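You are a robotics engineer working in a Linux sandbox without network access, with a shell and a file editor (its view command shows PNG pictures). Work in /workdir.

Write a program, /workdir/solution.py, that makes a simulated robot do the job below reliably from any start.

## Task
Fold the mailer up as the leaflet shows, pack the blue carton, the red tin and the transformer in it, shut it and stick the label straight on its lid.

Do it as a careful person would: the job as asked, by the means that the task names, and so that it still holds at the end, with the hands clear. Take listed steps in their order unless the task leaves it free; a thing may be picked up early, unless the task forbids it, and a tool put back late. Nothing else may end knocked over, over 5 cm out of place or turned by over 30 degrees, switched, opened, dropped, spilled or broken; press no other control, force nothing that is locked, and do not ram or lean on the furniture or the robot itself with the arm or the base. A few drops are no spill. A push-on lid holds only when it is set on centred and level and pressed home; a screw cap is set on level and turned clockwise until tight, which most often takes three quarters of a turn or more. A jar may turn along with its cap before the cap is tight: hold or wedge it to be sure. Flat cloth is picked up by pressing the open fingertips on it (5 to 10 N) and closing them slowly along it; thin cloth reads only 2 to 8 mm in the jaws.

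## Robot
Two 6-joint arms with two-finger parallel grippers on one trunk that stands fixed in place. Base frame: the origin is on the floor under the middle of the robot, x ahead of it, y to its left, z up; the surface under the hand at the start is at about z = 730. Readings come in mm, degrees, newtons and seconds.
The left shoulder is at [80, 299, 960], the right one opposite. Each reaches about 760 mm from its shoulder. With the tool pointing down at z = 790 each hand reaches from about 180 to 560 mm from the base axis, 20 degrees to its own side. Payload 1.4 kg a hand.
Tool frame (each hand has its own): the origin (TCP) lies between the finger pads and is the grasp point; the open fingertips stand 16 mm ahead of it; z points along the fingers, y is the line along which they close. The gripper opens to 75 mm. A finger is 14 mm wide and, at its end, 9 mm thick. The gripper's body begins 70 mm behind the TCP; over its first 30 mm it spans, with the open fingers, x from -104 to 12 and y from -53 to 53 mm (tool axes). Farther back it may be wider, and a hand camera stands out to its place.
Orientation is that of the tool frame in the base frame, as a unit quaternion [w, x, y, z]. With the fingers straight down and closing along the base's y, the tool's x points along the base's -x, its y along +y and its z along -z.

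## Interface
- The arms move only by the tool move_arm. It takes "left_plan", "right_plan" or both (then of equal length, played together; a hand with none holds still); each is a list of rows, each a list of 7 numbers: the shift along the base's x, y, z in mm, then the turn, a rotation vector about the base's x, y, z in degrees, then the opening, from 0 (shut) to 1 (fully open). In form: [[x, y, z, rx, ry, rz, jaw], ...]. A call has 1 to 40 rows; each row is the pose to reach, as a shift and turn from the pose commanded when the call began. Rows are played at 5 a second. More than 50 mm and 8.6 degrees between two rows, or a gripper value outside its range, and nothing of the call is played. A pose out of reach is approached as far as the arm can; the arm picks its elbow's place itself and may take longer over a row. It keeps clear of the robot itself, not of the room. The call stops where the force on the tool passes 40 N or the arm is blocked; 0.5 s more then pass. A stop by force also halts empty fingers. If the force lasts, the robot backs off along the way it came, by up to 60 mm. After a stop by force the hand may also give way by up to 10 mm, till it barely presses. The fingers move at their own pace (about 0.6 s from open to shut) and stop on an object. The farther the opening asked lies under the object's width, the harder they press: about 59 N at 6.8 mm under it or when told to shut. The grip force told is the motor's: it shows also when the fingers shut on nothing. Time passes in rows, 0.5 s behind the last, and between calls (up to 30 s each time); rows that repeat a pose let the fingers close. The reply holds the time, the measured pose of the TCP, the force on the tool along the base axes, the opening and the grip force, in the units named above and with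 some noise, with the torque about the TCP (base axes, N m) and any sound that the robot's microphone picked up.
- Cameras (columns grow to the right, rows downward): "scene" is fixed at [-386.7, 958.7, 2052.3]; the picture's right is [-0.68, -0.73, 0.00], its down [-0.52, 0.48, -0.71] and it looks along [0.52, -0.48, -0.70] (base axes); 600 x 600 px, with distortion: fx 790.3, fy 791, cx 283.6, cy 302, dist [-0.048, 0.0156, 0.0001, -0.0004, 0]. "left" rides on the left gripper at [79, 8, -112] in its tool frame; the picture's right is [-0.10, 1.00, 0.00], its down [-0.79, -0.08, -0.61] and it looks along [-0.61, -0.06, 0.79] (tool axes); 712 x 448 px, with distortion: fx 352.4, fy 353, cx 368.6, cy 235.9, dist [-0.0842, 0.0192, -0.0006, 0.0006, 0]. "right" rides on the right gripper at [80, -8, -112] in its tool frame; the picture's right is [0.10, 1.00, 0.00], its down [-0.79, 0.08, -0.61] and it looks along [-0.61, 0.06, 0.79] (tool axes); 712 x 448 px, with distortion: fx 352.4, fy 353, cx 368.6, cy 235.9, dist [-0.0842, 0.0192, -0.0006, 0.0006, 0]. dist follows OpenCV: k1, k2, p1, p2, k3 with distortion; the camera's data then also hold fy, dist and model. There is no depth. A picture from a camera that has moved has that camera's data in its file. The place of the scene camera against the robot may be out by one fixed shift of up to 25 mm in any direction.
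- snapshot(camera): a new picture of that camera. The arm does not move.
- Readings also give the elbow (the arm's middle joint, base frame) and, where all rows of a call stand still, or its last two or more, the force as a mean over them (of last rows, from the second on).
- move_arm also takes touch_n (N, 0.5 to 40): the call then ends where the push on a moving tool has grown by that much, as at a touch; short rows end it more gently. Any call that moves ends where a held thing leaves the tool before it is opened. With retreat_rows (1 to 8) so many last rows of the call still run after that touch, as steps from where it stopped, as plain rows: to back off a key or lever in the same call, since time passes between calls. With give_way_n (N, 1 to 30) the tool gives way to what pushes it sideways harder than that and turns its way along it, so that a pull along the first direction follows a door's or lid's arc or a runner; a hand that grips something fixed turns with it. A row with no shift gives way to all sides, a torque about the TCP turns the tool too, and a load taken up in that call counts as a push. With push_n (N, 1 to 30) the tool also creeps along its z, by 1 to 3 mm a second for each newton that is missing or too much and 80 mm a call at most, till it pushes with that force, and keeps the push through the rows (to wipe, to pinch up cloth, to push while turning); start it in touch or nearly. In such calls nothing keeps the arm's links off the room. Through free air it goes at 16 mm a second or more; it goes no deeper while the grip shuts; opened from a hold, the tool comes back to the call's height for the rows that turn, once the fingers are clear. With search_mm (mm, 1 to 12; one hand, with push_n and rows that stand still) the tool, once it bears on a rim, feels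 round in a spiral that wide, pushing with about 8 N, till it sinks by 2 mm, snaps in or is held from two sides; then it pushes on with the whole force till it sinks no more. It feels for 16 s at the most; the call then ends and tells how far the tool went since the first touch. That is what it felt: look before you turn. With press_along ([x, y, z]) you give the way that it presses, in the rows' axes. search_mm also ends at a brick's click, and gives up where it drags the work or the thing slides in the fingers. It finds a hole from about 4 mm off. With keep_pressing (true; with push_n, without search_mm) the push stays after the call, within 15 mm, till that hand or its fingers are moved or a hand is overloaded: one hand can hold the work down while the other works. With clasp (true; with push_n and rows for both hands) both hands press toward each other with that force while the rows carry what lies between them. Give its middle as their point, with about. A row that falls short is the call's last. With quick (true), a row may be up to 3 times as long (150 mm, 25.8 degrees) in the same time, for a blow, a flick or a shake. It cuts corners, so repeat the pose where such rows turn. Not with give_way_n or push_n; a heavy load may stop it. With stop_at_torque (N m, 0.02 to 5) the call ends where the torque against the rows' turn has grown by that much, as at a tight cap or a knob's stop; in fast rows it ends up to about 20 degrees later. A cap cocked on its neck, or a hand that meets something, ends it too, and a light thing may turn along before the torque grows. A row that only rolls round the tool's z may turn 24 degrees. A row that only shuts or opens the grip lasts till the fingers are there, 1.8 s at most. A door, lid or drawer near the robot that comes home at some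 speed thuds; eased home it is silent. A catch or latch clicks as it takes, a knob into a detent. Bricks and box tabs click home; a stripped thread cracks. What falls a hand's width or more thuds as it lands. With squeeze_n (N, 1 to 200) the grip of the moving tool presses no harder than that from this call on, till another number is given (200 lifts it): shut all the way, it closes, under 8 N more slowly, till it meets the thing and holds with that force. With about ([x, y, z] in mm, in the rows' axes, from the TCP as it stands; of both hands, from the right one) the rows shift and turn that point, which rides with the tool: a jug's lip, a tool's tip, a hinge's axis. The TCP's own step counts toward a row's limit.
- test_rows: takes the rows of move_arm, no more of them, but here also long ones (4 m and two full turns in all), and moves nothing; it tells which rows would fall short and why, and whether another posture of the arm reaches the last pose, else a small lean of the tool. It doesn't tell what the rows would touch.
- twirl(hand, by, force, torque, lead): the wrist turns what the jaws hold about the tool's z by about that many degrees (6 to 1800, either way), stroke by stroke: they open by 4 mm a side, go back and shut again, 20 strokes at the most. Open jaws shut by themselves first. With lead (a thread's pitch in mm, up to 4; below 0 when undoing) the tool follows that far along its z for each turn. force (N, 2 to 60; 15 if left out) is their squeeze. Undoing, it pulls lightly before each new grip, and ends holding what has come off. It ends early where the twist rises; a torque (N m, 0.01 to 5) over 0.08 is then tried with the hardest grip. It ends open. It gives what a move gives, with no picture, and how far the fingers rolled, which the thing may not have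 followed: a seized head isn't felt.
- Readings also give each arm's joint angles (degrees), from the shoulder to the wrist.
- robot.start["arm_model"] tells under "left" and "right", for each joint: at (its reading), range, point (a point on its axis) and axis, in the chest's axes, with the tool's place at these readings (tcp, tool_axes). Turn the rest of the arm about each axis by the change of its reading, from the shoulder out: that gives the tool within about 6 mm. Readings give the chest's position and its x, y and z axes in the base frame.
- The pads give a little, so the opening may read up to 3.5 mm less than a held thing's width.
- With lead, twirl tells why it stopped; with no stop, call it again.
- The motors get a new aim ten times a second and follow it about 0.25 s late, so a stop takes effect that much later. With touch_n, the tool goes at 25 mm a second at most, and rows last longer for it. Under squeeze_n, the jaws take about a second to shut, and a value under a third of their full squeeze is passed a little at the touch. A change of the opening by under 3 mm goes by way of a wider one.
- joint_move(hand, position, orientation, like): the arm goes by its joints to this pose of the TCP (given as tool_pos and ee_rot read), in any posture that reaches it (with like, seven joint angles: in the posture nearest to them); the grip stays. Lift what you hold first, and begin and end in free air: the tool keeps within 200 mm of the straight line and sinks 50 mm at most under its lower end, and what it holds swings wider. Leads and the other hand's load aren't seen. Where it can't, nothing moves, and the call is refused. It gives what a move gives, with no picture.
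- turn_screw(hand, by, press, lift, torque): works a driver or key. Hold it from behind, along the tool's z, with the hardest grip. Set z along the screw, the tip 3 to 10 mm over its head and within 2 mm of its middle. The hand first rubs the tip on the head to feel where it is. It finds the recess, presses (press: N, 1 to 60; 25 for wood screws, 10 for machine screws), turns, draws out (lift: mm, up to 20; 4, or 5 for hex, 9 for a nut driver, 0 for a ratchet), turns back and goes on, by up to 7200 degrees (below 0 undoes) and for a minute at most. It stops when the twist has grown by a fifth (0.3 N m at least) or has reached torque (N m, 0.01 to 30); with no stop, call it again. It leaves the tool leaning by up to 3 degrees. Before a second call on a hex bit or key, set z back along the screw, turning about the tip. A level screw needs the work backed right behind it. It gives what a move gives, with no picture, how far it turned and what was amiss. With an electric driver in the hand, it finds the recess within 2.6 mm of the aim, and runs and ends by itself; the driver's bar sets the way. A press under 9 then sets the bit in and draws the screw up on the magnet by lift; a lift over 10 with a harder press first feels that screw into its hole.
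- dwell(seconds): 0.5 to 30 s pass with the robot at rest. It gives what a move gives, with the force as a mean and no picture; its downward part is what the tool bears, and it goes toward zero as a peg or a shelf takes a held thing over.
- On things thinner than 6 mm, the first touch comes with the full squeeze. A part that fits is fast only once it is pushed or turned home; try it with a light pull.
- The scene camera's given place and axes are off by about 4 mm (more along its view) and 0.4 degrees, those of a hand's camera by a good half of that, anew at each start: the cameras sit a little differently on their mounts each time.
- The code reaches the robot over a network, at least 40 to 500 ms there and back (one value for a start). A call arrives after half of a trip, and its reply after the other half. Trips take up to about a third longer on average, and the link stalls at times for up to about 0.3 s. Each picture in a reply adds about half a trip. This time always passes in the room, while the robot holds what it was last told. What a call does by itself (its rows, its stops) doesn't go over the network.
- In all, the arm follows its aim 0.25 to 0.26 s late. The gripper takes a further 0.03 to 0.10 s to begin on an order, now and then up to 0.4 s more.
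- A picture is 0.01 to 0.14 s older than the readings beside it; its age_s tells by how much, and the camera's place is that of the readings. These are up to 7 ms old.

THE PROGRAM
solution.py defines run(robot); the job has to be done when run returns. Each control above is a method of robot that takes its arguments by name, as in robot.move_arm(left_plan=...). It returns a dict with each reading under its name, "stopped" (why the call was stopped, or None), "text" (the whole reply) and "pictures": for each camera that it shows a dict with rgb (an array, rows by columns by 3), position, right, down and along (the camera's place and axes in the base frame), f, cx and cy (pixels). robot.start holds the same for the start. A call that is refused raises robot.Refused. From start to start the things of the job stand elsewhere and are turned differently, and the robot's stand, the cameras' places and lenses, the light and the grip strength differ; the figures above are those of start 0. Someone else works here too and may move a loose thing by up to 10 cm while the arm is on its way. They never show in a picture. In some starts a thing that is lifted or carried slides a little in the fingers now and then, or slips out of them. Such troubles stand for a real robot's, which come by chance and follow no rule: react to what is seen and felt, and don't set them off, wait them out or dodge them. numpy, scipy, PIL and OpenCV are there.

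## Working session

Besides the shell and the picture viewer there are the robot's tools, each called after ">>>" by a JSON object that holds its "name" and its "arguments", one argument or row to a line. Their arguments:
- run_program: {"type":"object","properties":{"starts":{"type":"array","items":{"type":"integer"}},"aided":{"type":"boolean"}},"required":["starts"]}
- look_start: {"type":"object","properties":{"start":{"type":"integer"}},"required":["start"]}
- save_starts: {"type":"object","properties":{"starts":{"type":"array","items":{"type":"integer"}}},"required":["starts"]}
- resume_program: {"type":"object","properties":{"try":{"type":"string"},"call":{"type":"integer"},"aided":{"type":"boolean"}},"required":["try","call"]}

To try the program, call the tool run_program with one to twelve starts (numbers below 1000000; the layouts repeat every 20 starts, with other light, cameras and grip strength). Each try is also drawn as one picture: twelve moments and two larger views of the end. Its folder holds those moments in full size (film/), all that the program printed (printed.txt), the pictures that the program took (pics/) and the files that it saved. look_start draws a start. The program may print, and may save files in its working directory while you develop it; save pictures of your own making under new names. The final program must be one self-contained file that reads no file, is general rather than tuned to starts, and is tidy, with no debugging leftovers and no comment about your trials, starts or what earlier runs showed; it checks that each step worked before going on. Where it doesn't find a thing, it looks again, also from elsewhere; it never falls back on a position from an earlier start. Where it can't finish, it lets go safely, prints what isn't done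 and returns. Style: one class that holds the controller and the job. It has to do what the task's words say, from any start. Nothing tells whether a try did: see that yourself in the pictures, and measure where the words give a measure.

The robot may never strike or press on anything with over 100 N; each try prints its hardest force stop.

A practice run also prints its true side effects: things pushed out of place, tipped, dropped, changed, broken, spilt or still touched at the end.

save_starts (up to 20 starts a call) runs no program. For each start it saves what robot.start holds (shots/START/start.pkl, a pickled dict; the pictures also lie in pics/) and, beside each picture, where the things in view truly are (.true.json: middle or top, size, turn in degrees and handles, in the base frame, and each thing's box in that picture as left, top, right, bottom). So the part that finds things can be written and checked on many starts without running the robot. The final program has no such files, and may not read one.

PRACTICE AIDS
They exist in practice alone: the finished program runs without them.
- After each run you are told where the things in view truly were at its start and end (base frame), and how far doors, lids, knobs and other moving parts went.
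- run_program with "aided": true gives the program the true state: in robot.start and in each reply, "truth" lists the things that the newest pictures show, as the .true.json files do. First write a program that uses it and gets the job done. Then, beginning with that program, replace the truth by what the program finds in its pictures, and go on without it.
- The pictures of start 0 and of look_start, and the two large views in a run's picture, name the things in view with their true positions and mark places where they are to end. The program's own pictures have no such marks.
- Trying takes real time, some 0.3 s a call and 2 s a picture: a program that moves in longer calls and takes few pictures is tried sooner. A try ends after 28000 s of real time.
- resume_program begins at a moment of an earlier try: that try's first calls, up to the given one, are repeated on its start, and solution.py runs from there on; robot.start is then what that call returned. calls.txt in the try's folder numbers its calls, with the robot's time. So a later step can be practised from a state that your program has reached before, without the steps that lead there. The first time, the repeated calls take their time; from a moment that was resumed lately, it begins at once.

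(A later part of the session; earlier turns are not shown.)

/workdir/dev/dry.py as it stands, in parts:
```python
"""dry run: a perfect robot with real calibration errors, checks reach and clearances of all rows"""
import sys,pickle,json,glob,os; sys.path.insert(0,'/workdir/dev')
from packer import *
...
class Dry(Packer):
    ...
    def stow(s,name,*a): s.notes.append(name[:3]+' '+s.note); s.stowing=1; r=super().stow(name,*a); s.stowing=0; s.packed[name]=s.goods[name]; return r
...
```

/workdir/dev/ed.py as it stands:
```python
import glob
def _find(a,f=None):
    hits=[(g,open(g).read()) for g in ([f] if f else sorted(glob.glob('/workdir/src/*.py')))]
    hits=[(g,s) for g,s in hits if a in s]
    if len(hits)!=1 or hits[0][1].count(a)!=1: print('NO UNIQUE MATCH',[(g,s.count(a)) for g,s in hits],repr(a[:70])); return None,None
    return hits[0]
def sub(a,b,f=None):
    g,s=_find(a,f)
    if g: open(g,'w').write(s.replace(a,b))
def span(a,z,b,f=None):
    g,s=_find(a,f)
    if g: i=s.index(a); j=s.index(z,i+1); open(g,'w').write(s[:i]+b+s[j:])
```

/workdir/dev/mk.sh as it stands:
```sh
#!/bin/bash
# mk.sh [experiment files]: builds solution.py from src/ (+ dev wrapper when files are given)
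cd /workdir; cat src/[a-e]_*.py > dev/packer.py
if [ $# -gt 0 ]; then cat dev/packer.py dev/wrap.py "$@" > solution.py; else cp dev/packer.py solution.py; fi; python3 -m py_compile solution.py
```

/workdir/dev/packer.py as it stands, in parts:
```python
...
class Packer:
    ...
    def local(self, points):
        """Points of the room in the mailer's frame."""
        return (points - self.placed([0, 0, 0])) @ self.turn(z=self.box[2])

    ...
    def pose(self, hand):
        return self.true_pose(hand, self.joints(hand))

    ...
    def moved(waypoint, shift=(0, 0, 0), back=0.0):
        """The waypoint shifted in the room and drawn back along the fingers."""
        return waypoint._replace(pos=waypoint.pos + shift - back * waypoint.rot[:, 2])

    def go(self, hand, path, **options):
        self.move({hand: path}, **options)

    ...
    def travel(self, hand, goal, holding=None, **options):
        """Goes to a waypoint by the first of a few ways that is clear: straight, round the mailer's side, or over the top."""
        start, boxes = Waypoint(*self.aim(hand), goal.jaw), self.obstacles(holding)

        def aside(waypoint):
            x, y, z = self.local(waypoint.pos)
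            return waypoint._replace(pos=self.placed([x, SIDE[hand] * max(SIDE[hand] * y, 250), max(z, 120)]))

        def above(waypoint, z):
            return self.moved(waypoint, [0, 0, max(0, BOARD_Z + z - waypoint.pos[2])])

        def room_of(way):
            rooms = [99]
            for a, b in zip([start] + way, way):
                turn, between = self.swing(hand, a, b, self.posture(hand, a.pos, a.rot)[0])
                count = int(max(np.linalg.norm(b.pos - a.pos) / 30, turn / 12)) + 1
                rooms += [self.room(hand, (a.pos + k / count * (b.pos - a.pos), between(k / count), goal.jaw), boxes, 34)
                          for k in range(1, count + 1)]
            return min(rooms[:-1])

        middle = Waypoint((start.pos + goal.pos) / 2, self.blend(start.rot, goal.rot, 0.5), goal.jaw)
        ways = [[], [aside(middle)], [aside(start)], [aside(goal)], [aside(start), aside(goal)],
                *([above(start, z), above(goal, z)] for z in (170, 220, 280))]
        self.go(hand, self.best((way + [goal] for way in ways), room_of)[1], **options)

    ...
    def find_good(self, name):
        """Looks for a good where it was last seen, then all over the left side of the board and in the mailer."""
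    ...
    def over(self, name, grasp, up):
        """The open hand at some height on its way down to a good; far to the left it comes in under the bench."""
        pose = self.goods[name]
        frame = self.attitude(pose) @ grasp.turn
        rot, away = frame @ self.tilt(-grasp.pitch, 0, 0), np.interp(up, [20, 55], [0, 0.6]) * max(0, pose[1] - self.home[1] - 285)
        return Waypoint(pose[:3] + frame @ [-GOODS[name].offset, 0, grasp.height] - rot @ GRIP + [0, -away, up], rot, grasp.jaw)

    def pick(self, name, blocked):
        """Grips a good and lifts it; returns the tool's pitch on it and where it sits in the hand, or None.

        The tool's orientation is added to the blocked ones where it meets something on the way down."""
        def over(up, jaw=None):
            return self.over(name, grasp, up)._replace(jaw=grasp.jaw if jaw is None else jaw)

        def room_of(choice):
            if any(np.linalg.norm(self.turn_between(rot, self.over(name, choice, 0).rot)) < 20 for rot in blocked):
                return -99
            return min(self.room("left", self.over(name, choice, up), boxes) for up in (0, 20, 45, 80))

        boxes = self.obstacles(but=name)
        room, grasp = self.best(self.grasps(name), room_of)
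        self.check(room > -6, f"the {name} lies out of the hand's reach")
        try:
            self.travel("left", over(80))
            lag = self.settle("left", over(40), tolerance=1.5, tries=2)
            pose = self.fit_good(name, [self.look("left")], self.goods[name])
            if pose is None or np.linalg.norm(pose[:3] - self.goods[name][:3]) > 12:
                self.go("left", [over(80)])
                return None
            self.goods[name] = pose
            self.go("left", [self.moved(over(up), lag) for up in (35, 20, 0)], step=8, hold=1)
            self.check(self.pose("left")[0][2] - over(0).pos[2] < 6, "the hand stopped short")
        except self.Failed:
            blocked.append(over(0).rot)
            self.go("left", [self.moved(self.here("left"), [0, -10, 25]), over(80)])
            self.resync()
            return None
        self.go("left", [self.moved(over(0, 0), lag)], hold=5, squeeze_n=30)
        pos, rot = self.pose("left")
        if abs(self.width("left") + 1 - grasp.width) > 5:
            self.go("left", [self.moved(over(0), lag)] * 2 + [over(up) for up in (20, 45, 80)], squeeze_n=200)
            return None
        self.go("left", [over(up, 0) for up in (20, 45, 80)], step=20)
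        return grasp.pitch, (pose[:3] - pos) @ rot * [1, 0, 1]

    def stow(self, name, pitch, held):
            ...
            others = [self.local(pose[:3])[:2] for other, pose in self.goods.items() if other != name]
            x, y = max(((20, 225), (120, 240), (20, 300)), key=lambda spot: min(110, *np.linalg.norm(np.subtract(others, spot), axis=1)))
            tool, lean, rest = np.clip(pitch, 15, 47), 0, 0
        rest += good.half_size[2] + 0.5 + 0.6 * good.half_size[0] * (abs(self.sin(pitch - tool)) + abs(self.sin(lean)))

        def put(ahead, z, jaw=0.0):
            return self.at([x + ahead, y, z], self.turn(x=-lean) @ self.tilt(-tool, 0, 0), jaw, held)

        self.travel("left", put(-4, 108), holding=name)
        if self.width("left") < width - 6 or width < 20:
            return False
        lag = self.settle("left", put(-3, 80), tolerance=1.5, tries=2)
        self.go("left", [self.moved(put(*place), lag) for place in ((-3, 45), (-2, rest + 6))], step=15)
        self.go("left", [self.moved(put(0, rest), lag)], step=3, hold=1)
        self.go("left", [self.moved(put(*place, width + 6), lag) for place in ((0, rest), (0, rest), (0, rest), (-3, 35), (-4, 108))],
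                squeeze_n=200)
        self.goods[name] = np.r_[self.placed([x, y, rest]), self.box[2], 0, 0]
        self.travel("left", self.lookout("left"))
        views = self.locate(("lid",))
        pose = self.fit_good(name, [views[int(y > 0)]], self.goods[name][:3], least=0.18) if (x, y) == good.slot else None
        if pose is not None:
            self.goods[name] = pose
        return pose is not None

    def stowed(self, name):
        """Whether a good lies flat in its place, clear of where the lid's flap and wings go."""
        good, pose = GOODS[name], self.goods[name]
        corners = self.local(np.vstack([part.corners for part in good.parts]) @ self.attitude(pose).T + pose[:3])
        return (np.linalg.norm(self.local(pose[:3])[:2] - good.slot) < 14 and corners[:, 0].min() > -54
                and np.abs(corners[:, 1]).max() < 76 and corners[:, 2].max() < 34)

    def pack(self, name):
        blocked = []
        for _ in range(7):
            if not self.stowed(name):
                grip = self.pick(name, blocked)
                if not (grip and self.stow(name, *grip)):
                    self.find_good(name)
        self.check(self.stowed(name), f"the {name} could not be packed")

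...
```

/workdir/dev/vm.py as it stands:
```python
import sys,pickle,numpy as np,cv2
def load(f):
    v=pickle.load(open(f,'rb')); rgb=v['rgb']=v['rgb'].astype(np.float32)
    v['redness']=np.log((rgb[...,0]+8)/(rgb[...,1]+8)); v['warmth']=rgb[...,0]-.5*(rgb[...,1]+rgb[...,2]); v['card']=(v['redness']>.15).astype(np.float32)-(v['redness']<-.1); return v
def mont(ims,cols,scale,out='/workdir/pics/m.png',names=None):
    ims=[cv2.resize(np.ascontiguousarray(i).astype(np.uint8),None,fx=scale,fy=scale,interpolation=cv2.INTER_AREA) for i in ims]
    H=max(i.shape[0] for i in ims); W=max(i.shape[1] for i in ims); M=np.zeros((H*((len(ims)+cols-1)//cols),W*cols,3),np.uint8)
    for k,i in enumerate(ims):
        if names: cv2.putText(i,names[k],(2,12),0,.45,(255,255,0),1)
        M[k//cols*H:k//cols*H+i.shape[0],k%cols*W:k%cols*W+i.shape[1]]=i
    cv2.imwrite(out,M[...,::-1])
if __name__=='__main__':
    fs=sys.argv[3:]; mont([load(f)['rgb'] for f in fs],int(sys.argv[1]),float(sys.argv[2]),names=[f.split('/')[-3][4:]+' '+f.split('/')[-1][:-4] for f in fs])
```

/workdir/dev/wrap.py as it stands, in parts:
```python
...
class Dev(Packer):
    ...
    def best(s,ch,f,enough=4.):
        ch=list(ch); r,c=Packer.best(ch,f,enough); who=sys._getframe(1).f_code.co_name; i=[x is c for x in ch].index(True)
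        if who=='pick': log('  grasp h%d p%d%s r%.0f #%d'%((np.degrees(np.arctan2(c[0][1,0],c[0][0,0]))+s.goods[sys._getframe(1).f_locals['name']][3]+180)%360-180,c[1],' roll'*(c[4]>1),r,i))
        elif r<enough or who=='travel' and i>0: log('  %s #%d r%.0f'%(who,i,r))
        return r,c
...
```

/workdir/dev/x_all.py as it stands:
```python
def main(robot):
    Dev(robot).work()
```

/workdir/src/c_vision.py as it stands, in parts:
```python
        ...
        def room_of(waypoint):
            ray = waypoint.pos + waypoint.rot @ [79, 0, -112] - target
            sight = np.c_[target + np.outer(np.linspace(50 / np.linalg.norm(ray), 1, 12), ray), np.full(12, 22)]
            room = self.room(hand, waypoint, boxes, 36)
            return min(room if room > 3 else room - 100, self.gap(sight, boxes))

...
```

```bash
cd /workdir/dev; cat > /tmp/e1.py <<'EOF'
import sys; sys.path.insert(0,'/workdir/dev')
from ed import *
sub('''        self.go(hand, self.best((way + [goal] for way in ways), room_of)[1], **options)''',
'''        way = self.best(ways, lambda way: room_of(way + [goal]))[1]
        self.go(hand, [corner for corner in way for _ in range(3)] + [goal], **options)''')
sub('''        self.travel("left", put(-4, 108), holding=name)
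''','''        self.travel("left", put(-26, 130), holding=name, hold=2)
''')
sub('''        self.go("left", [self.moved(put(*place, width + 6), lag) for place in ((0, rest), (0, rest), (0, rest), (-3, 35), (-4, 108))],
                squeeze_n=200)''','''        self.go("left", [self.moved(put(*place, width + 6), lag) for place in [(0, rest)] * 3 + [(-3, 35), (-4, 90), (-26, 130)]],
                squeeze_n=200)''')
sub('''    def pick(self, name, blocked):
        """Grips a good and lifts it; returns the tool's pitch on it and where it sits in the hand, or None.

        The tool's orientation is added to the blocked ones where it meets something on the way down."""''',
'''    def pick(self, name, blocked, confirmed):
        """Grips a good and lifts it; returns the tool's pitch on it and where it sits in the hand, or None.

        A last look from close by has to show it in its place, unless that place is confirmed already.
        The tool's orientation is added to the blocked ones where it meets something on the way down."""''')
sub('''            if pose is None or np.linalg.norm(pose[:3] - self.goods[name][:3]) > 12:
                self.go("left", [over(80)])
                return None
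            self.goods[name] = pose
''','''            if pose is not None and np.linalg.norm(pose[:3] - self.goods[name][:3]) < 12:
                self.goods[name] = pose
            elif not confirmed:
                self.go("left", [over(80)])
                return None
''')
sub('''        return grasp.pitch, (pose[:3] - pos) @ rot * [1, 0, 1]''','''        return grasp.pitch, (self.goods[name][:3] - pos) @ rot * [1, 0, 1]''')
sub('''        return (np.linalg.norm(self.local(pose[:3])[:2] - good.slot) < 14 and corners[:, 0].min() > -54''',
'''        return (np.abs(self.local(pose[:3])[:2] - good.slot).max() < 16 and corners[:, 0].min() > -54''')
sub('''        blocked = []
        for _ in range(7):
            if not self.stowed(name):
                grip = self.pick(name, blocked)
                if not (grip and self.stow(name, *grip)):
                    self.find_good(name)
''','''        blocked, confirmed = [], False
        for _ in range(7):
            if not self.stowed(name):
                place, grip = self.goods[name][:3], self.pick(name, blocked, confirmed)
                if not (grip and self.stow(name, *grip)):
                    self.find_good(name)
                confirmed = np.linalg.norm(self.goods[name][:3] - place) < 6
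''')
EOF
python3 /tmp/e1.py; cd /workdir; grep -n "who=='travel'" dev/wrap.py | head; dev/mk.sh dev/x_all.py; sed -n 1,60p dev/dry.py; cat dev/g3.py
```

```text
100:        elif r<enough or who=='travel' and i>0: log('  %s #%d r%.0f'%(who,i,r))
"""dry run: a perfect robot with real calibration errors, checks reach and clearances of all rows"""
import sys,pickle,json,glob,os; sys.path.insert(0,'/workdir/dev')
from packer import *
import packer
np.set_printoptions(precision=1,suppress=True,linewidth=170)
class Fake:
    Refused=KeyError
    def __init__(s,n): s.start=pickle.load(open(f'/workdir/shots/{n}/start.pkl','rb'))
CAL={int(f.split('start')[1].split('/')[0]):f for f in sorted(glob.glob('/workdir/runs/*/step1.pkl')) if np.any(pickle.load(open(f,'rb'))['offs'])}
class Dry(Packer):
    def __init__(s,n,cal=None):
        super().__init__(Fake(n)); s.T={}; s.offs=np.zeros(3)
        for f in glob.glob(f'/workdir/shots/{n}/pics/*.true.json'):
            for t in json.load(open(f))['things']: s.T[t['name']]=t
        if cal is not None: D=pickle.load(open(CAL[cal],'rb')); s.error=D['error']; s.offs=D['offs']
        m=s.T['mailer']; s.box=np.array([*m['centre'][:2],m['yaw']+90.])+s.offs; s.home=s.box.copy(); s.state=dict(s.state); s.rows=[]; s.t=0; s.w=45; s.packed={}; s.notes=[]; s.edge=np.ceil((m['centre'][1]+374)/50)*50
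        s.q={h:Packer.joints(s,h) for h in HANDS}
    def joints(s,h): return s.q[h]
    def calibrate(s): s.both(lambda h:[s.parked(h)]); s.rows=[]
    def check(s,*a): pass
    def wait(s,t): s.t+=t
    def look(s,c): return None
    def support(s,*a): return 1
    def fit_mailer(s,v,b,l): return s.box,s.folds,999
    def follow(s,h): pass
    def overshoot(s,h): return np.zeros(3)
    def resync(s): pass
    def bend_flap(s): super().bend_flap(); s.folds['flap']=68; return True
    def look(s,c): return {}
    def has_card(s,h): return True
    def hold_down(s,h,*a,**k): s.state[h+'_wrist_force']=[0,0,22]; super().hold_down(h,*a,**k)
    def feel_board(s,h,f,o): s.go(h,[f(0)]); return 0
    def width(s,h): return s.w
    def braced(s,h,q,push): return q
    def true_joints(s,h,pos,rot,q):
        q,m=super().true_joints(h,pos,rot,q); s.miss=max(getattr(s,'miss',0),m); return q,m
    def move(s,*a,**k): s.miss=0; super().move(*a,**k)
    def tp(s,name):
        if name in s.packed: return s.packed[name]
        t=s.T[name]; return np.r_[np.array(t['centre'])+[*s.offs[:2],0],t['yaw'],0,t['tilt']]
    def spot(s,v,c,z,near,reach): return np.r_[s.tp({'b':'blue carton','r':'red tin','y':'transformer','w':'label'}[c[0]])[:2],z]
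    def fit_good(s,name,*a,**k): return s.goods[name] if getattr(s,'stowing',0) else s.tp(name)
    def grasps(s,name): s.G=super().grasps(name); return s.G
    def best(s,ch,f,enough=4.):
        ch=list(ch); r,c=Packer.best(ch,f,enough); who=sys._getframe(1).f_code.co_name; i=[x is c for x in ch].index(True)
        if who=='pick': s.w=c[2]; s.note='h%d p%d%s r%.0f #%d'%((np.degrees(np.arctan2(c[0][1,0],c[0][0,0]))+s.goods[sys._getframe(1).f_locals['name']][3]+180)%360-180,c[1],' roll'*(c[4]>1),r,i)
        elif r<enough or who=='travel' and i>4: s.notes.append('%s<%s#%d r%.0f'%(who,sys._getframe(2).f_code.co_name,i,r))
        return r,c
    def stow(s,name,*a): s.notes.append(name[:3]+' '+s.note); s.stowing=1; r=super().stow(name,*a); s.stowing=0; s.packed[name]=s.goods[name]; return r
    def see_bench(s,v): s.bench=s.edge-s.home[1]+s.offs[1]
    def label_on_lid(s,v): return True
    def fit_thing(s,v,parts,pose,*a,**k): return (np.r_[s.tp('label')[:3],s.T['label']['yaw']+90,0,0] if pose[5]==0 else pose),1
    def play(s,rows,**o):
        f=sys._getframe(2)
        while f.f_code.co_name in('go','both','reach','move','settle','<lambda>'): f=f.f_back
        tag='%s:%d'%(f.f_code.co_name,f.f_lineno-f.f_code.co_firstlineno)
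        rows=s.spaced(rows); s.t+=.2*len(rows)+.7
        for r in rows:
            for h,w in r.items(): s.command[h]=w[:2]; s.jaw[h]=w.jaw; s.q[h]=s.solve(h,w.pos,w.rot,s.q[h])[0]
            s.rows.append((tag,list(r),{h:(*s.command[h],s.jaw[h]) for h in HANDS},s.box.copy(),dict(s.folds),s.miss,{h:s.q[h] for h in HANDS},{h:s.true_pose(h,s.q[h]) for h in HANDS}))
import sys,glob,time; sys.path.insert(0,'/workdir/dev')
from dry import *
import vm
d=Dry(9)
def one(f):
    v=vm.load(f); n=int(f.split('start')[1].split('/')[0]); d.box=v['box']; d.home=v['home']; out=[]
    if '/088' in f: v['rgb']=(v['rgb']*Dry(n).balance[v['camera']]).astype(np.float32)
    for name,g in GOODS.items():
        t=v['T'][name]; p=np.array(t['centre'])+[*v['offs'][:2],0]; u=d.project(v,p); vis=30<u[0]<680 and 20<u[1]<185
        x=Packer.spot(d,v,g.parts[0].colour,755,d.placed([150,200,0],d.home),300); e=None if x is None else int(np.linalg.norm((x-p)[:2]))
        out.append((name[:3],'ok' if e is not None and e<35 else 'none' if e is None and not vis else 'MISS' if e is None else 'FALSE',f[14:-4],None if x is None else d.local(x)[:2].astype(int).tolist(),e))
    return out
if __name__=='__main__':
    from multiprocessing import Pool
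    from collections import Counter
    fs=[f for a in sys.argv[1:] for f in sorted(glob.glob('/workdir/runs/%s/views/*left.pkl'%a))]
    R=sum(Pool(2).map(one,fs),[]); print(Counter(r[:2] for r in R))
    for r in [r for r in R if r[1] in('MISS','FALSE')][:40]: print(*r)
```

```bash
cd /workdir; (K=6:7 LIM="shelf=8,arm=3,board=3,joint=0" timeout 400 python3 dev/dry.py 0c20 13c33 7c27 16c36 18c38 3c23 2>&1 | tail -40); timeout 150 python3 dev/g3.py '097_start2[0-5]' | head -30
```

```text
13 blu h9 p48 r8 #2; red h1 p41 r9 #0; tra h81 p44 r5 #55; tra h1 p14 r12 #0
0 blu h31 p36 r10 #0; red h0 p41 r9 #0; tra h-8 p26 r10 #5
16 blu h7 p36 r9 #0; red h21 p47 r4 #5; travel<stow#7 r11; tra h-27 p14 r11 #0
7 blu h48 p42 r10 #3; red h-3 p41 r9 #0; tra h20 p38 r10 #20; tra h1 p14 r12 #0
3 blu h-22 p36 r10 #0; red h5 p41 r9 #0; tra h43 p20 r7 #2
18 blu h81 p42 roll r5 #350; red h2 p41 r9 #0; tra h23 p50 r4 #55; tra h1 p14 r12 #0
sim time 90
multiprocessing.pool.RemoteTraceback: 
"""
Traceback (most recent call last):
  File "/workdir/dev/g3.py", line 7, in one
    if '/088' in f: v['rgb']=(v['rgb']*Dry(n).balance[v['camera']]).astype(np.float32)
                                       ~~~^^^
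  File "/workdir/dev/dry.py", line 12, in __init__
    super().__init__(Fake(n)); s.T={}; s.offs=np.zeros(3)
                     ~~~~^^^
  File "/workdir/dev/dry.py", line 8, in __init__
    def __init__(s,n): s.start=pickle.load(open(f'/workdir/shots/{n}/start.pkl','rb'))
                                           ~~~~^^^^^^^^^^^^^^^^^^^^^^^^^^^^^^^^^^^^^^
FileNotFoundError: [Errno 2] No such file or directory: '/workdir/shots/25/start.pkl'
"""

The above exception was the direct cause of the following exception:

Traceback (most recent call last):
  File "/workdir/dev/g3.py", line 17, in <module>
    R=sum(Pool(2).map(one,fs),[]); print(Counter(r[:2] for r in R))
          ~~~~~~~~~~~^^^^^^^^
FileNotFoundError: [Errno 2] No such file or directory: '/workdir/shots/25/start.pkl'
```

```bash
cd /workdir; sed -i "s#if '/088' in f#if 'runs/088' in f#" dev/g3.py; timeout 400 python3 dev/g3.py '097_start*' | head -40
```

```text
Counter({('red', 'ok'): 207, ('blu', 'ok'): 183, ('tra', 'none'): 179, ('tra', 'ok'): 167, ('red', 'none'): 146, ('blu', 'none'): 141, ('blu', 'FALSE'): 23, ('blu', 'MISS'): 14, ('tra', 'MISS'): 12, ('red', 'MISS'): 6, ('tra', 'FALSE'): 3, ('red', 'FALSE'): 2})
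blu FALSE 097_start20/views/245_left [55, 17] 35
blu MISS 097_start20/views/300_left None None
red MISS 097_start20/views/312_left None None
tra MISS 097_start20/views/312_left None None
blu MISS 097_start20/views/322_left None None
blu MISS 097_start22/views/235_left None None
tra MISS 097_start22/views/240_left None None
red FALSE 097_start22/views/242_left [86, -94] 88
tra MISS 097_start22/views/242_left None None
tra FALSE 097_start22/views/246_left [201, 124] 42
blu MISS 097_start22/views/250_left None None
tra MISS 097_start22/views/254_left None None
red FALSE 097_start22/views/256_left [88, -94] 90
tra MISS 097_start22/views/256_left None None
tra FALSE 097_start22/views/260_left [207, 121] 36
blu MISS 097_start22/views/264_left None None
tra MISS 097_start22/views/268_left None None
tra MISS 097_start22/views/270_left None None
tra FALSE 097_start22/views/274_left [196, 124] 47
blu FALSE 097_start23/views/205_left [43, 8] 35
blu FALSE 097_start23/views/225_left [45, 10] 36
blu FALSE 097_start23/views/244_left [47, 10] 37
blu FALSE 097_start23/views/255_left [51, 12] 39
blu FALSE 097_start23/views/275_left [51, 12] 38
blu MISS 097_start24/views/298_left None None
red MISS 097_start24/views/312_left None None
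tra MISS 097_start24/views/312_left None None
blu MISS 097_start24/views/323_left None None
red MISS 097_start25/views/329_left None None
tra MISS 097_start25/views/329_left None None
blu MISS 097_start27/views/337_left None None
blu MISS 097_start27/views/349_left None None
red MISS 097_start27/views/349_left None None
tra MISS 097_start27/views/349_left None None
blu MISS 097_start27/views/358_left None None
blu MISS 097_start27/views/373_left None None
blu MISS 097_start31/views/240_left None None
blu MISS 097_start31/views/335_left None None
red MISS 097_start31/views/335_left None None
```

```bash
cd /workdir; sed -i "s#if r\[1\] in('MISS','FALSE')\]\[:40\]#if r[1]=='FALSE' and r[4]>50][:40]#" dev/g3.py; timeout 400 python3 dev/g3.py '097_start*' '10[01]_*' | head -40; dev/mk.sh dev/x_all.py
```

```text
Counter({('red', 'ok'): 218, ('blu', 'ok'): 200, ('tra', 'none'): 183, ('tra', 'ok'): 182, ('red', 'none'): 148, ('blu', 'none'): 143, ('blu', 'FALSE'): 23, ('blu', 'MISS'): 14, ('red', 'MISS'): 12, ('tra', 'MISS'): 12, ('tra', 'FALSE'): 3, ('red', 'FALSE'): 2})
red FALSE 097_start22/views/242_left [86, -94] 88
red FALSE 097_start22/views/256_left [88, -94] 90
blu FALSE 097_start33/views/190_left [236, 290] 65
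blu FALSE 097_start33/views/198_left [249, 291] 52
blu FALSE 097_start33/views/206_left [235, 290] 66
blu FALSE 097_start33/views/224_left [231, 290] 70
```

>>> {"name": "run_program", "arguments": {
  "starts": [20,21,22,23,26,27,30,31,33,34,36,38],
  "aided": true
}}

```text
start 20: the program ran to its end; ended at 972 s after 459 calls; force stops 0; side effects: none; picture: runs/102_start20/film.png
truly, at the start (base frame, mm): mailer middle [377.0, 174.0, 742.0], turned -91.0 degrees; blue carton middle [608.0, 436.0, 752.0], turned -58.0 degrees; mailer inside top [381.0, 174.0, 744.0], turned -91.0 degrees; red tin middle [494.0, 436.0, 751.0], turned -180.0 degrees; transformer middle [636.0, 305.0, 752.0], turned -98.0 degrees; label middle [542.0, -103.0, 816.0], turned -91.0 degrees; mailer left front ear middle [292.0, 291.0, 742.0], turned to -0.0 degrees (shut 90.0, open 0.0); mailer right front ear middle [289.0, 59.0, 742.0], turned to -0.0 degrees (shut 90.0, open 0.0); mailer left wall top middle [379.0, 329.0, 742.0], turned to -0.0 degrees (shut 90.0, open 0.0); mailer left inner wall middle [379.0, 361.0, 742.0], turned to -0.0 degrees (shut 90.0, open 0.0); mailer left outer wall middle [379.0, 296.0, 742.0], turned to 0.0 degrees (shut 90.0, open 0.0); mailer right inner wall middle [375.0, -13.0, 742.0], turned to -0.0 degrees (shut 90.0, open 0.0); mailer right wall top middle [375.0, 19.0, 742.0], turned to -0.0 degrees (shut 90.0, open 0.0); mailer right outer wall middle [376.0, 51.0, 742.0], turned to 0.0 degrees (shut 90.0, open 0.0); mailer front wall middle [290.0, 175.0, 742.0], turned to 0.0 degrees (shut 90.0, open 0.0); mailer left back ear middle [465.0, 289.0, 742.0], turned to 0.0 degrees (shut 90.0, open 0.0)
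truly, at the end (base frame, mm): mailer middle [386.0, 173.0, 742.0], turned -86.0 degrees; label middle [391.0, 151.0, 800.0], turned -86.0 degrees; mailer left wall top middle [380.0, 263.0, 800.0], turned to 93.4 degrees (shut 90.0, open 0.0); mailer left front ear middle [344.0, 260.0, 772.0], turned to 89.5 degrees (shut 90.0, open 0.0); mailer left outer wall middle [379.0, 266.0, 772.0], turned to 89.5 degrees (shut 90.0, open 0.0); mailer left lid wing middle [383.0, 255.0, 777.0], turned to 90.7 degrees (shut 90.0, open 0.0); mailer lid middle [389.0, 173.0, 798.0], turned to 93.6 degrees (shut 90.0, open 0.0); mailer front wall middle [325.0, 169.0, 771.0], turned to 85.3 degrees (shut 90.0, open 0.0); mailer tuck flap middle [331.0, 169.0, 770.0], turned to 85.6 degrees (shut 90.0, open 0.0); mailer back wall middle [446.0, 178.0, 772.0], turned to 88.7 degrees (shut 90.0, open 0.0); mailer right wall top middle [393.0, 83.0, 800.0], turned to 93.9 degrees (shut 90.0, open 0.0); mailer right front ear middle [358.0, 81.0, 772.0], turned to 89.5 degrees (shut 90.0, open 0.0); packing board middle [447.0, 173.0, 735.0], turned -91.0 degrees; mailer right lid wing middle [395.0, 91.0, 777.0], turned to 88.9 degrees (shut 90.0, open 0.0); mailer right inner wall middle [393.0, 87.0, 772.0], turned to 85.4 degrees (shut 90.0, open 0.0); mailer right outer wall middle [393.0, 80.0, 772.0], turned to 89.5 degrees (shut 90.0, open 0.0)
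truly, parts that move: mailer left front ear turns from 90 (shut) to 0 (open) degrees: -0 at the start, -15.8 to 165.8 on the way, 89.5 at the end; mailer right front ear turns from 90 (shut) to 0 (open) degrees: -0 at the start, -15.8 to 162.6 on the way, 89.5 at the end; mailer left wall top turns from 90 (shut) to 0 (open) degrees: -0 at the start, -0 to 98.3 on the way, 93.4 at the end; mailer left inner wall turns from 90 (shut) to 0 (open) degrees: -0 at the start, -0 to 106.3 on the way, 85.9 at the end; mailer left outer wall turns from 90 (shut) to 0 (open) degrees: 0 at the start, -1.2 to 90.5 on the way, 89.5 at the end; mailer right inner wall turns from 90 (shut) to 0 (open) degrees: -0 at the start, -0 to 111.3 on the way, 85.4 at the end; mailer right wall top turns from 90 (shut) to 0 (open) degrees: -0 at the start, -0 to 99 on the way, 93.9 at the end; mailer right outer wall turns from 90 (shut) to 0 (open) degrees: 0 at the start, 0 to 90.5 on the way, 89.5 at the end

start 21: the program ran to its end; ended at 874 s after 439 calls; force stops 0; side effects: spares box lid is still touched; picture: runs/102_start21/film.png
truly, at the start (base frame, mm): mailer middle [322.0, 124.0, 742.0], turned -91.0 degrees; blue carton middle [523.0, 427.0, 752.0], turned 141.0 degrees; mailer inside top [326.0, 124.0, 744.0], turned -91.0 degrees; red tin middle [412.0, 457.0, 751.0], turned -7.0 degrees; transformer middle [421.0, 387.0, 752.0], turned 139.0 degrees; label middle [486.0, -153.0, 816.0], turned -91.0 degrees; mailer right front ear middle [234.0, 9.0, 742.0], turned to -0.0 degrees (shut 90.0, open 0.0); mailer right outer wall middle [320.0, 1.0, 742.0], turned to 0.0 degrees (shut 90.0, open 0.0); mailer left inner wall middle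 [324.0, 310.0, 742.0], turned to -0.0 degrees (shut 90.0, open 0.0); mailer right wall top middle [320.0, -31.0, 742.0], turned to -0.0 degrees (shut 90.0, open 0.0); mailer front wall middle [234.0, 125.0, 742.0], turned to 0.0 degrees (shut 90.0, open 0.0); mailer left wall top middle [324.0, 279.0, 742.0], turned to -0.0 degrees (shut 90.0, open 0.0); mailer right inner wall middle [319.0, -63.0, 742.0], turned to -0.0 degrees (shut 90.0, open 0.0); mailer right back ear middle [407.0, 7.0, 742.0], turned to 0.0 degrees (shut 90.0, open 0.0); mailer left outer wall middle [323.0, 246.0, 742.0], turned to 0.0 degrees (shut 90.0, open 0.0); packing board middle [392.0, 123.0, 735.0], turned -91.0 degrees
truly, at the end (base frame, mm): mailer middle [377.0, 122.0, 742.0], turned -88.0 degrees; transformer middle [343.0, 91.0, 755.0], turned -178.0 degrees; label middle [486.0, -153.0, 816.0], turned -91.0 degrees; mailer tuck flap middle [308.0, 119.0, 835.0], turned to 44.0 degrees (shut 90.0, open 0.0); mailer lid middle [385.0, 122.0, 823.0], turned to 69.1 degrees (shut 90.0, open 0.0); mailer front wall middle [316.0, 120.0, 771.0], turned to 86.4 degrees (shut 90.0, open 0.0); mailer right lid wing middle [379.0, 39.0, 803.0], turned to 88.3 degrees (shut 90.0, open 0.0); mailer right wall top middle [381.0, 32.0, 800.0], turned to 92.1 degrees (shut 90.0, open 0.0); mailer right front ear middle [346.0, 31.0, 772.0], turned to 89.5 degrees (shut 90.0, open 0.0); mailer right outer wall middle [381.0, 29.0, 772.0], turned to 89.5 degrees (shut 90.0, open 0.0); mailer left lid wing middle [372.0, 204.0, 803.0], turned to 89.0 degrees (shut 90.0, open 0.0); packing board middle [392.0, 123.0, 735.0], turned -91.0 degrees; mailer left wall top middle [374.0, 212.0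, 800.0], turned to 94.0 degrees (shut 90.0, open 0.0); mailer back wall middle [437.0, 124.0, 772.0], turned to 88.3 degrees (shut 90.0, open 0.0); mailer left front ear middle [339.0, 211.0, 772.0], turned to 89.5 degrees (shut 90.0, open 0.0); mailer left inner wall middle [374.0, 208.0, 772.0], turned to 85.2 degrees (shut 90.0, open 0.0)
truly, parts that move: mailer right front ear turns from 90 (shut) to 0 (open) degrees: -0 at the start, -14.3 to 165.2 on the way, 89.5 at the end; mailer right outer wall turns from 90 (shut) to 0 (open) degrees: 0 at the start, 0 to 90.5 on the way, 89.5 at the end; mailer left inner wall turns from 90 (shut) to 0 (open) degrees: -0 at the start, -0 to 100.7 on the way, 85.2 at the end; mailer right wall top turns from 90 (shut) to 0 (open) degrees: -0 at the start, -0.2 to 98.8 on the way, 92.1 at the end; mailer front wall turns from 90 (shut) to 0 (open) degrees: 0 at the start, 0 to 143.1 on the way, 86.4 at the end; mailer left wall top turns from 90 (shut) to 0 (open) degrees: -0 at the start, -0 to 98.6 on the way, 94 at the end; mailer right inner wall turns from 90 (shut) to 0 (open) degrees: -0 at the start, -0 to 112.1 on the way, 87.2 at the end; mailer right back ear turns from 90 (shut) to 0 (open) degrees: 0 at the start, -0.3 to 158.7 on the way, 89.5 at the end

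start 22: the program ran to its end; ended at 944 s after 464 calls; force stops 0; side effects: none; picture: runs/102_start22/film.png
truly, at the start (base frame, mm): mailer middle [324.0, 65.0, 742.0], turned -90.0 degrees; blue carton middle [536.0, 388.0, 752.0], turned 103.0 degrees; mailer inside top [328.0, 65.0, 744.0], turned -90.0 degrees; red tin middle [633.0, 372.0, 746.0], turned 26.0 degrees; transformer middle [583.0, 181.0, 752.0], turned -119.0 degrees; label middle [492.0, -210.0, 816.0], turned -90.0 degrees; cable reeler supply drum middle [70.0, 680.0, 1030.0], turned to -0.0 degrees (shut 0.0, open 360.0); mailer right front ear middle [237.0, -51.0, 742.0], turned to -0.0 degrees (shut 90.0, open 0.0); mailer right outer wall middle [324.0, -58.0, 742.0], turned to 0.0 degrees (shut 90.0, open 0.0); mailer right wall top middle [324.0, -90.0, 742.0], turned to -0.0 degrees (shut 90.0, open 0.0); mailer right inner wall middle [324.0, -122.0, 742.0], turned to -0.0 degrees (shut 90.0, open 0.0); mailer front wall middle [236.0, 65.0, 742.0], turned to 0.0 degrees (shut 90.0, open 0.0); mailer right back ear middle [411.0, -51.0, 742.0], turned to 0.0 degrees (shut 90.0, open 0.0); packing board middle [394.0, 65.0, 735.0], turned -90.0 degrees; mailer back wall middle [412.0, 65.0, 742.0], turned to -0.0 degrees (shut 90.0, open 0.0); mailer left front ear middle [237.0, 181.0, 742.0], turned to -0.0 degrees (shut 90.0, open 0.0)
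truly, at the end (base frame, mm): mailer middle [349.0, 62.0, 742.0], turned -86.0 degrees; label middle [354.0, 47.0, 800.0], turned -87.0 degrees; mailer left wall top middle [343.0, 152.0, 800.0], turned to 92.4 degrees (shut 90.0, open 0.0); mailer left front ear middle [308.0, 149.0, 772.0], turned to 89.5 degrees (shut 90.0, open 0.0); mailer left outer wall middle [343.0, 155.0, 772.0], turned to 89.5 degrees (shut 90.0, open 0.0); mailer left inner wall middle [344.0, 148.0, 772.0], turned to 86.9 degrees (shut 90.0, open 0.0); mailer left lid wing middle [348.0, 144.0, 777.0], turned to 90.1 degrees (shut 90.0, open 0.0); mailer right wall top middle [355.0, -28.0, 801.0], turned to 88.9 degrees (shut 90.0, open 0.0); mailer right front ear middle [320.0, -31.0, 772.0], turned to 89.5 degrees (shut 90.0, open 0.0); label feeder middle [530.0, -210.0, 778.0], turned -90.0 degrees; mailer right outer wall middle [355.0, -32.0, 772.0], turned to 89.5 degrees (shut 90.0, open 0.0); mailer right inner wall middle [355.0, -25.0, 772.0], turned to 90.4 degrees (shut 90.0, open 0.0); mailer right lid wing middle [358.0, -20.0, 777.0], turned to 89.0 degrees (shut 90.0, open 0.0); mailer lid middle [353.0, 62.0, 798.0], turned to 94.7 degrees (shut 90.0, open 0.0); cable reeler supply drum middle [70.0, 680.0, 1030.0], turned to -0.0 degrees (shut 0.0, open 360.0); mailer front wall middle [288.0, 58.0, 771.0], turned to 84.8 degrees (shut 90.0, open 0.0)
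truly, parts that move: cable reeler supply drum turns from 0 (shut) to 360 (open) degrees: -0 at the start, -0 to -0 on the way, -0 at the end; mailer right front ear turns from 90 (shut) to 0 (open) degrees: -0 at the start, -13.2 to 163.3 on the way, 89.5 at the end; mailer right outer wall turns from 90 (shut) to 0 (open) degrees: 0 at the start, 0 to 90.5 on the way, 89.5 at the end; mailer right wall top turns from 90 (shut) to 0 (open) degrees: -0 at the start, -0 to 93.6 on the way, 88.9 at the end; mailer right inner wall turns from 90 (shut) to 0 (open) degrees: -0 at the start, -0 to 111.1 on the way, 90.4 at the end; mailer front wall turns from 90 (shut) to 0 (open) degrees: 0 at the start, 0 to 142.6 on the way, 84.8 at the end; mailer right back ear turns from 90 (shut) to 0 (open) degrees: 0 at the start, -0.4 to 160.8 on the way, 89.5 at the end; mailer back wall turns from 90 (shut) to 0 (open) degrees: -0 at the start, -0 to 134.4 on the way, 87.6 at the end

start 23: the program ran to its end; ended at 955 s after 445 calls; force stops 0; side effects: none; picture: runs/102_start23/film.png
truly, at the start (base frame, mm): mailer middle [422.0, 54.0, 742.0], turned -89.0 degrees; blue carton middle [658.0, 344.0, 752.0], turned -112.0 degrees; mailer inside top [426.0, 54.0, 744.0], turned -89.0 degrees; red tin middle [689.0, 246.0, 751.0], turned 155.0 degrees; transformer middle [472.0, 356.0, 752.0], turned 133.0 degrees; label middle [595.0, -218.0, 816.0], turned -89.0 degrees; mailer right front ear middle [337.0, -63.0, 742.0], turned to -0.0 degrees (shut 90.0, open 0.0); mailer front wall middle [334.0, 53.0, 742.0], turned to 0.0 degrees (shut 90.0, open 0.0); mailer left front ear middle [333.0, 169.0, 742.0], turned to -0.0 degrees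 (shut 90.0, open 0.0); mailer left inner wall middle [419.0, 241.0, 742.0], turned to -0.0 degrees (shut 90.0, open 0.0); mailer right outer wall middle [424.0, -68.0, 742.0], turned to 0.0 degrees (shut 90.0, open 0.0); mailer left wall top middle [419.0, 209.0, 742.0], turned to -0.0 degrees (shut 90.0, open 0.0); mailer right wall top middle [425.0, -100.0, 742.0], turned to -0.0 degrees (shut 90.0, open 0.0); mailer left outer wall middle [420.0, 177.0, 742.0], turned to 0.0 degrees (shut 90.0, open 0.0); mailer right inner wall middle [425.0, -132.0, 742.0], turned to -0.0 degrees (shut 90.0, open 0.0); mailer right back ear middle [511.0, -60.0, 742.0], turned to 0.0 degrees (shut 90.0, open 0.0)
truly, at the end (base frame, mm): mailer middle [431.0, 58.0, 742.0], turned -86.0 degrees; label middle [436.0, 42.0, 800.0], turned -87.0 degrees; mailer left wall top middle [426.0, 148.0, 800.0], turned to 92.4 degrees (shut 90.0, open 0.0); mailer left front ear middle [391.0, 146.0, 772.0], turned to 89.5 degrees (shut 90.0, open 0.0); cable reeler supply drum middle [170.0, 680.0, 1030.0], turned to 0.0 degrees (shut 0.0, open 360.0); mailer left outer wall middle [426.0, 151.0, 772.0], turned to 89.5 degrees (shut 90.0, open 0.0); mailer left inner wall middle [426.0, 144.0, 772.0], turned to 86.8 degrees (shut 90.0, open 0.0); mailer left lid wing middle [429.0, 139.0, 777.0], turned to 92.6 degrees (shut 90.0, open 0.0); mailer right wall top middle [437.0, -32.0, 800.0], turned to 93.8 degrees (shut 90.0, open 0.0); mailer right front ear middle [402.0, -34.0, 772.0], turned to 89.5 degrees (shut 90.0, open 0.0); mailer right outer wall middle [437.0, -35.0, 772.0], turned to 89.5 degrees (shut 90.0, open 0.0); mailer front wall middle [370.0, 54.0, 771.0], turned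 to 85.3 degrees (shut 90.0, open 0.0); mailer tuck flap middle [376.0, 55.0, 770.0], turned to 85.8 degrees (shut 90.0, open 0.0); mailer right inner wall middle [437.0, -28.0, 772.0], turned to 85.5 degrees (shut 90.0, open 0.0); mailer right lid wing middle [439.0, -24.0, 777.0], turned to 88.9 degrees (shut 90.0, open 0.0); mailer lid middle [434.0, 58.0, 798.0], turned to 93.3 degrees (shut 90.0, open 0.0)
truly, parts that move: mailer right front ear turns from 90 (shut) to 0 (open) degrees: -0 at the start, -16.2 to 160 on the way, 89.5 at the end; mailer front wall turns from 90 (shut) to 0 (open) degrees: 0 at the start, 0 to 143.8 on the way, 85.3 at the end; mailer left front ear turns from 90 (shut) to 0 (open) degrees: -0 at the start, -16.2 to 165.3 on the way, 89.5 at the end; mailer left inner wall turns from 90 (shut) to 0 (open) degrees: -0 at the start, -0 to 111.9 on the way, 86.8 at the end; mailer right outer wall turns from 90 (shut) to 0 (open) degrees: 0 at the start, 0 to 90.5 on the way, 89.5 at the end; mailer left wall top turns from 90 (shut) to 0 (open) degrees: -0 at the start, -0 to 97.8 on the way, 92.4 at the end; mailer right wall top turns from 90 (shut) to 0 (open) degrees: -0 at the start, -0 to 98.6 on the way, 93.8 at the end; mailer left outer wall turns from 90 (shut) to 0 (open) degrees: 0 at the start, -0.8 to 90.5 on the way, 89.5 at the end

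start 26: the program ran to its end; ended at 823 s after 434 calls; force stops 0; side effects: none; picture: runs/102_start26/film.png
truly, at the start (base frame, mm): mailer middle [316.0, 60.0, 742.0], turned -90.0 degrees; blue carton middle [512.0, 385.0, 752.0], turned -6.0 degrees; mailer inside top [320.0, 60.0, 744.0], turned -90.0 degrees; red tin middle [590.0, 329.0, 751.0], turned -90.0 degrees; transformer middle [587.0, 255.0, 752.0], turned -58.0 degrees; label middle [486.0, -214.0, 816.0], turned -90.0 degrees; mailer right front ear middle [230.0, -56.0, 742.0], turned to -0.0 degrees (shut 90.0, open 0.0); mailer left inner wall middle [315.0, 247.0, 742.0], turned to 0.0 degrees (shut 90.0, open 0.0); mailer right outer wall middle [317.0, -62.0, 742.0], turned to 0.0 degrees (shut 90.0, open 0.0); mailer right wall top middle [317.0, -94.0, 742.0], turned to -0.0 degrees (shut 90.0, open 0.0); mailer left wall top middle [315.0, 215.0, 742.0], turned to -0.0 degrees (shut 90.0, open 0.0); mailer right inner wall middle [317.0, -126.0, 742.0], turned to -0.0 degrees (shut 90.0, open 0.0); mailer left outer wall middle [315.0, 183.0, 742.0], turned to -0.0 degrees (shut 90.0, open 0.0); mailer front wall middle [228.0, 60.0, 742.0], turned to 0.0 degrees (shut 90.0, open 0.0); mailer left back ear middle [402.0, 177.0, 742.0], turned to 0.0 degrees (shut 90.0, open 0.0); mailer right back ear middle [403.0, -55.0, 742.0], turned to 0.0 degrees (shut 90.0, open 0.0)
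truly, at the end (base frame, mm): mailer middle [345.0, 55.0, 742.0], turned -87.0 degrees; label middle [486.0, -214.0, 816.0], turned -90.0 degrees; mailer tuck flap middle [291.0, 52.0, 792.0], turned to 92.3 degrees (shut 90.0, open 0.0); mailer lid middle [350.0, 56.0, 809.0], turned to 83.7 degrees (shut 90.0, open 0.0); mailer front wall middle [284.0, 52.0, 771.0], turned to 86.1 degrees (shut 90.0, open 0.0); mailer right wall top middle [351.0, -35.0, 800.0], turned to 90.9 degrees (shut 90.0, open 0.0); mailer right lid wing middle [350.0, -27.0, 788.0], turned to 88.6 degrees (shut 90.0, open 0.0); mailer right front ear middle [316.0, -37.0, 772.0], turned to 89.5 degrees (shut 90.0, open 0.0); mailer right outer wall middle [351.0, -38.0, 772.0], turned to 89.5 degrees (shut 90.0, open 0.0); mailer left lid wing middle [340.0, 137.0, 788.0], turned to 90.1 degrees (shut 90.0, open 0.0); mailer left wall top middle [340.0, 145.0, 800.0], turned to 92.6 degrees (shut 90.0, open 0.0); mailer left front ear middle [305.0, 143.0, 772.0], turned to 89.5 degrees (shut 90.0, open 0.0); packing board middle [386.0, 61.0, 735.0], turned -90.0 degrees; mailer left outer wall middle [340.0, 149.0, 772.0], turned to 89.5 degrees (shut 90.0, open 0.0); label feeder middle [524.0, -213.0, 778.0], turned -90.0 degrees; mailer leaflet middle [738.0, 50.0, 863.0], turned -92.0 degrees
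truly, parts that move: mailer right front ear turns from 90 (shut) to 0 (open) degrees: -0 at the start, -18.1 to 163.3 on the way, 89.5 at the end; mailer left inner wall turns from 90 (shut) to 0 (open) degrees: 0 at the start, 0 to 107.5 on the way, 86.7 at the end; mailer right outer wall turns from 90 (shut) to 0 (open) degrees: 0 at the start, 0 to 90.5 on the way, 89.5 at the end; mailer right wall top turns from 90 (shut) to 0 (open) degrees: -0 at the start, -0 to 97.9 on the way, 90.9 at the end; mailer left wall top turns from 90 (shut) to 0 (open) degrees: -0 at the start, -0 to 98 on the way, 92.6 at the end; mailer right inner wall turns from 90 (shut) to 0 (open) degrees: -0 at the start, -0 to 107.1 on the way, 88.4 at the end; mailer left outer wall turns from 90 (shut) to 0 (open) degrees: -0 at the start, -0 to 90.5 on the way, 89.5 at the end; mailer front wall turns from 90 (shut) to 0 (open) degrees: 0 at the start, 0 to 144.5 on the way, 86.1 at the end

start 27: the program ran to its end; ended at 957 s after 498 calls; force stops 0; side effects: none; picture: runs/102_start27/film.png
truly, at the start (base frame, mm): mailer middle [325.0, 71.0, 742.0], turned -90.0 degrees; blue carton middle [372.0, 384.0, 752.0], turned 138.0 degrees; mailer inside top [329.0, 71.0, 744.0], turned -90.0 degrees; red tin middle [474.0, 295.0, 751.0], turned -3.0 degrees; transformer middle [623.0, 374.0, 748.0], turned 20.0 degrees; label middle [494.0, -203.0, 816.0], turned -90.0 degrees; mailer right front ear middle [239.0, -45.0, 742.0], turned to -0.0 degrees (shut 90.0, open 0.0); mailer right outer wall middle [325.0, -51.0, 742.0], turned to 0.0 degrees (shut 90.0, open 0.0); mailer right wall top middle [325.0, -84.0, 742.0], turned to -0.0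 degrees (shut 90.0, open 0.0); mailer right inner wall middle [325.0, -115.0, 742.0], turned to -0.0 degrees (shut 90.0, open 0.0); mailer front wall middle [237.0, 71.0, 742.0], turned to 0.0 degrees (shut 90.0, open 0.0); mailer right back ear middle [412.0, -45.0, 742.0], turned to 0.0 degrees (shut 90.0, open 0.0); packing board middle [395.0, 71.0, 735.0], turned -90.0 degrees; mailer back wall middle [413.0, 71.0, 742.0], turned to -0.0 degrees (shut 90.0, open 0.0); mailer left inner wall middle [325.0, 258.0, 742.0], turned to -0.0 degrees (shut 90.0, open 0.0); mailer left wall top middle [325.0, 226.0, 742.0], turned to -0.0 degrees (shut 90.0, open 0.0)
truly, at the end (base frame, mm): mailer middle [370.0, 68.0, 742.0], turned -88.0 degrees; label middle [370.0, 53.0, 800.0], turned -88.0 degrees; mailer left wall top middle [367.0, 158.0, 800.0], turned to 92.3 degrees (shut 90.0, open 0.0); mailer left outer wall middle [366.0, 162.0, 772.0], turned to 89.5 degrees (shut 90.0, open 0.0); mailer left lid wing middle [367.0, 150.0, 777.0], turned to 90.7 degrees (shut 90.0, open 0.0); mailer left inner wall middle [367.0, 155.0, 772.0], turned to 87.0 degrees (shut 90.0, open 0.0); label feeder middle [532.0, -203.0, 778.0], turned -90.0 degrees; mailer right wall top middle [373.0, -22.0, 801.0], turned to 89.4 degrees (shut 90.0, open 0.0); mailer right front ear middle [338.0, -23.0, 772.0], turned to 89.5 degrees (shut 90.0, open 0.0); mailer lid middle [370.0, 68.0, 798.0], turned to 91.0 degrees (shut 90.0, open 0.0); mailer right outer wall middle [373.0, -25.0, 772.0], turned to 89.5 degrees (shut 90.0, open 0.0); mailer front wall middle [309.0, 66.0, 771.0], turned to 85.9 degrees (shut 90.0, open 0.0); mailer tuck flap middle [313.0, 66.0, 770.0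], turned to 88.5 degrees (shut 90.0, open 0.0); mailer right inner wall middle [373.0, -18.0, 772.0], turned to 89.9 degrees (shut 90.0, open 0.0); mailer right lid wing middle [373.0, -14.0, 777.0], turned to 88.9 degrees (shut 90.0, open 0.0); cable reeler supply drum middle [70.0, 680.0, 1030.0], turned to 0.0 degrees (shut 0.0, open 360.0)
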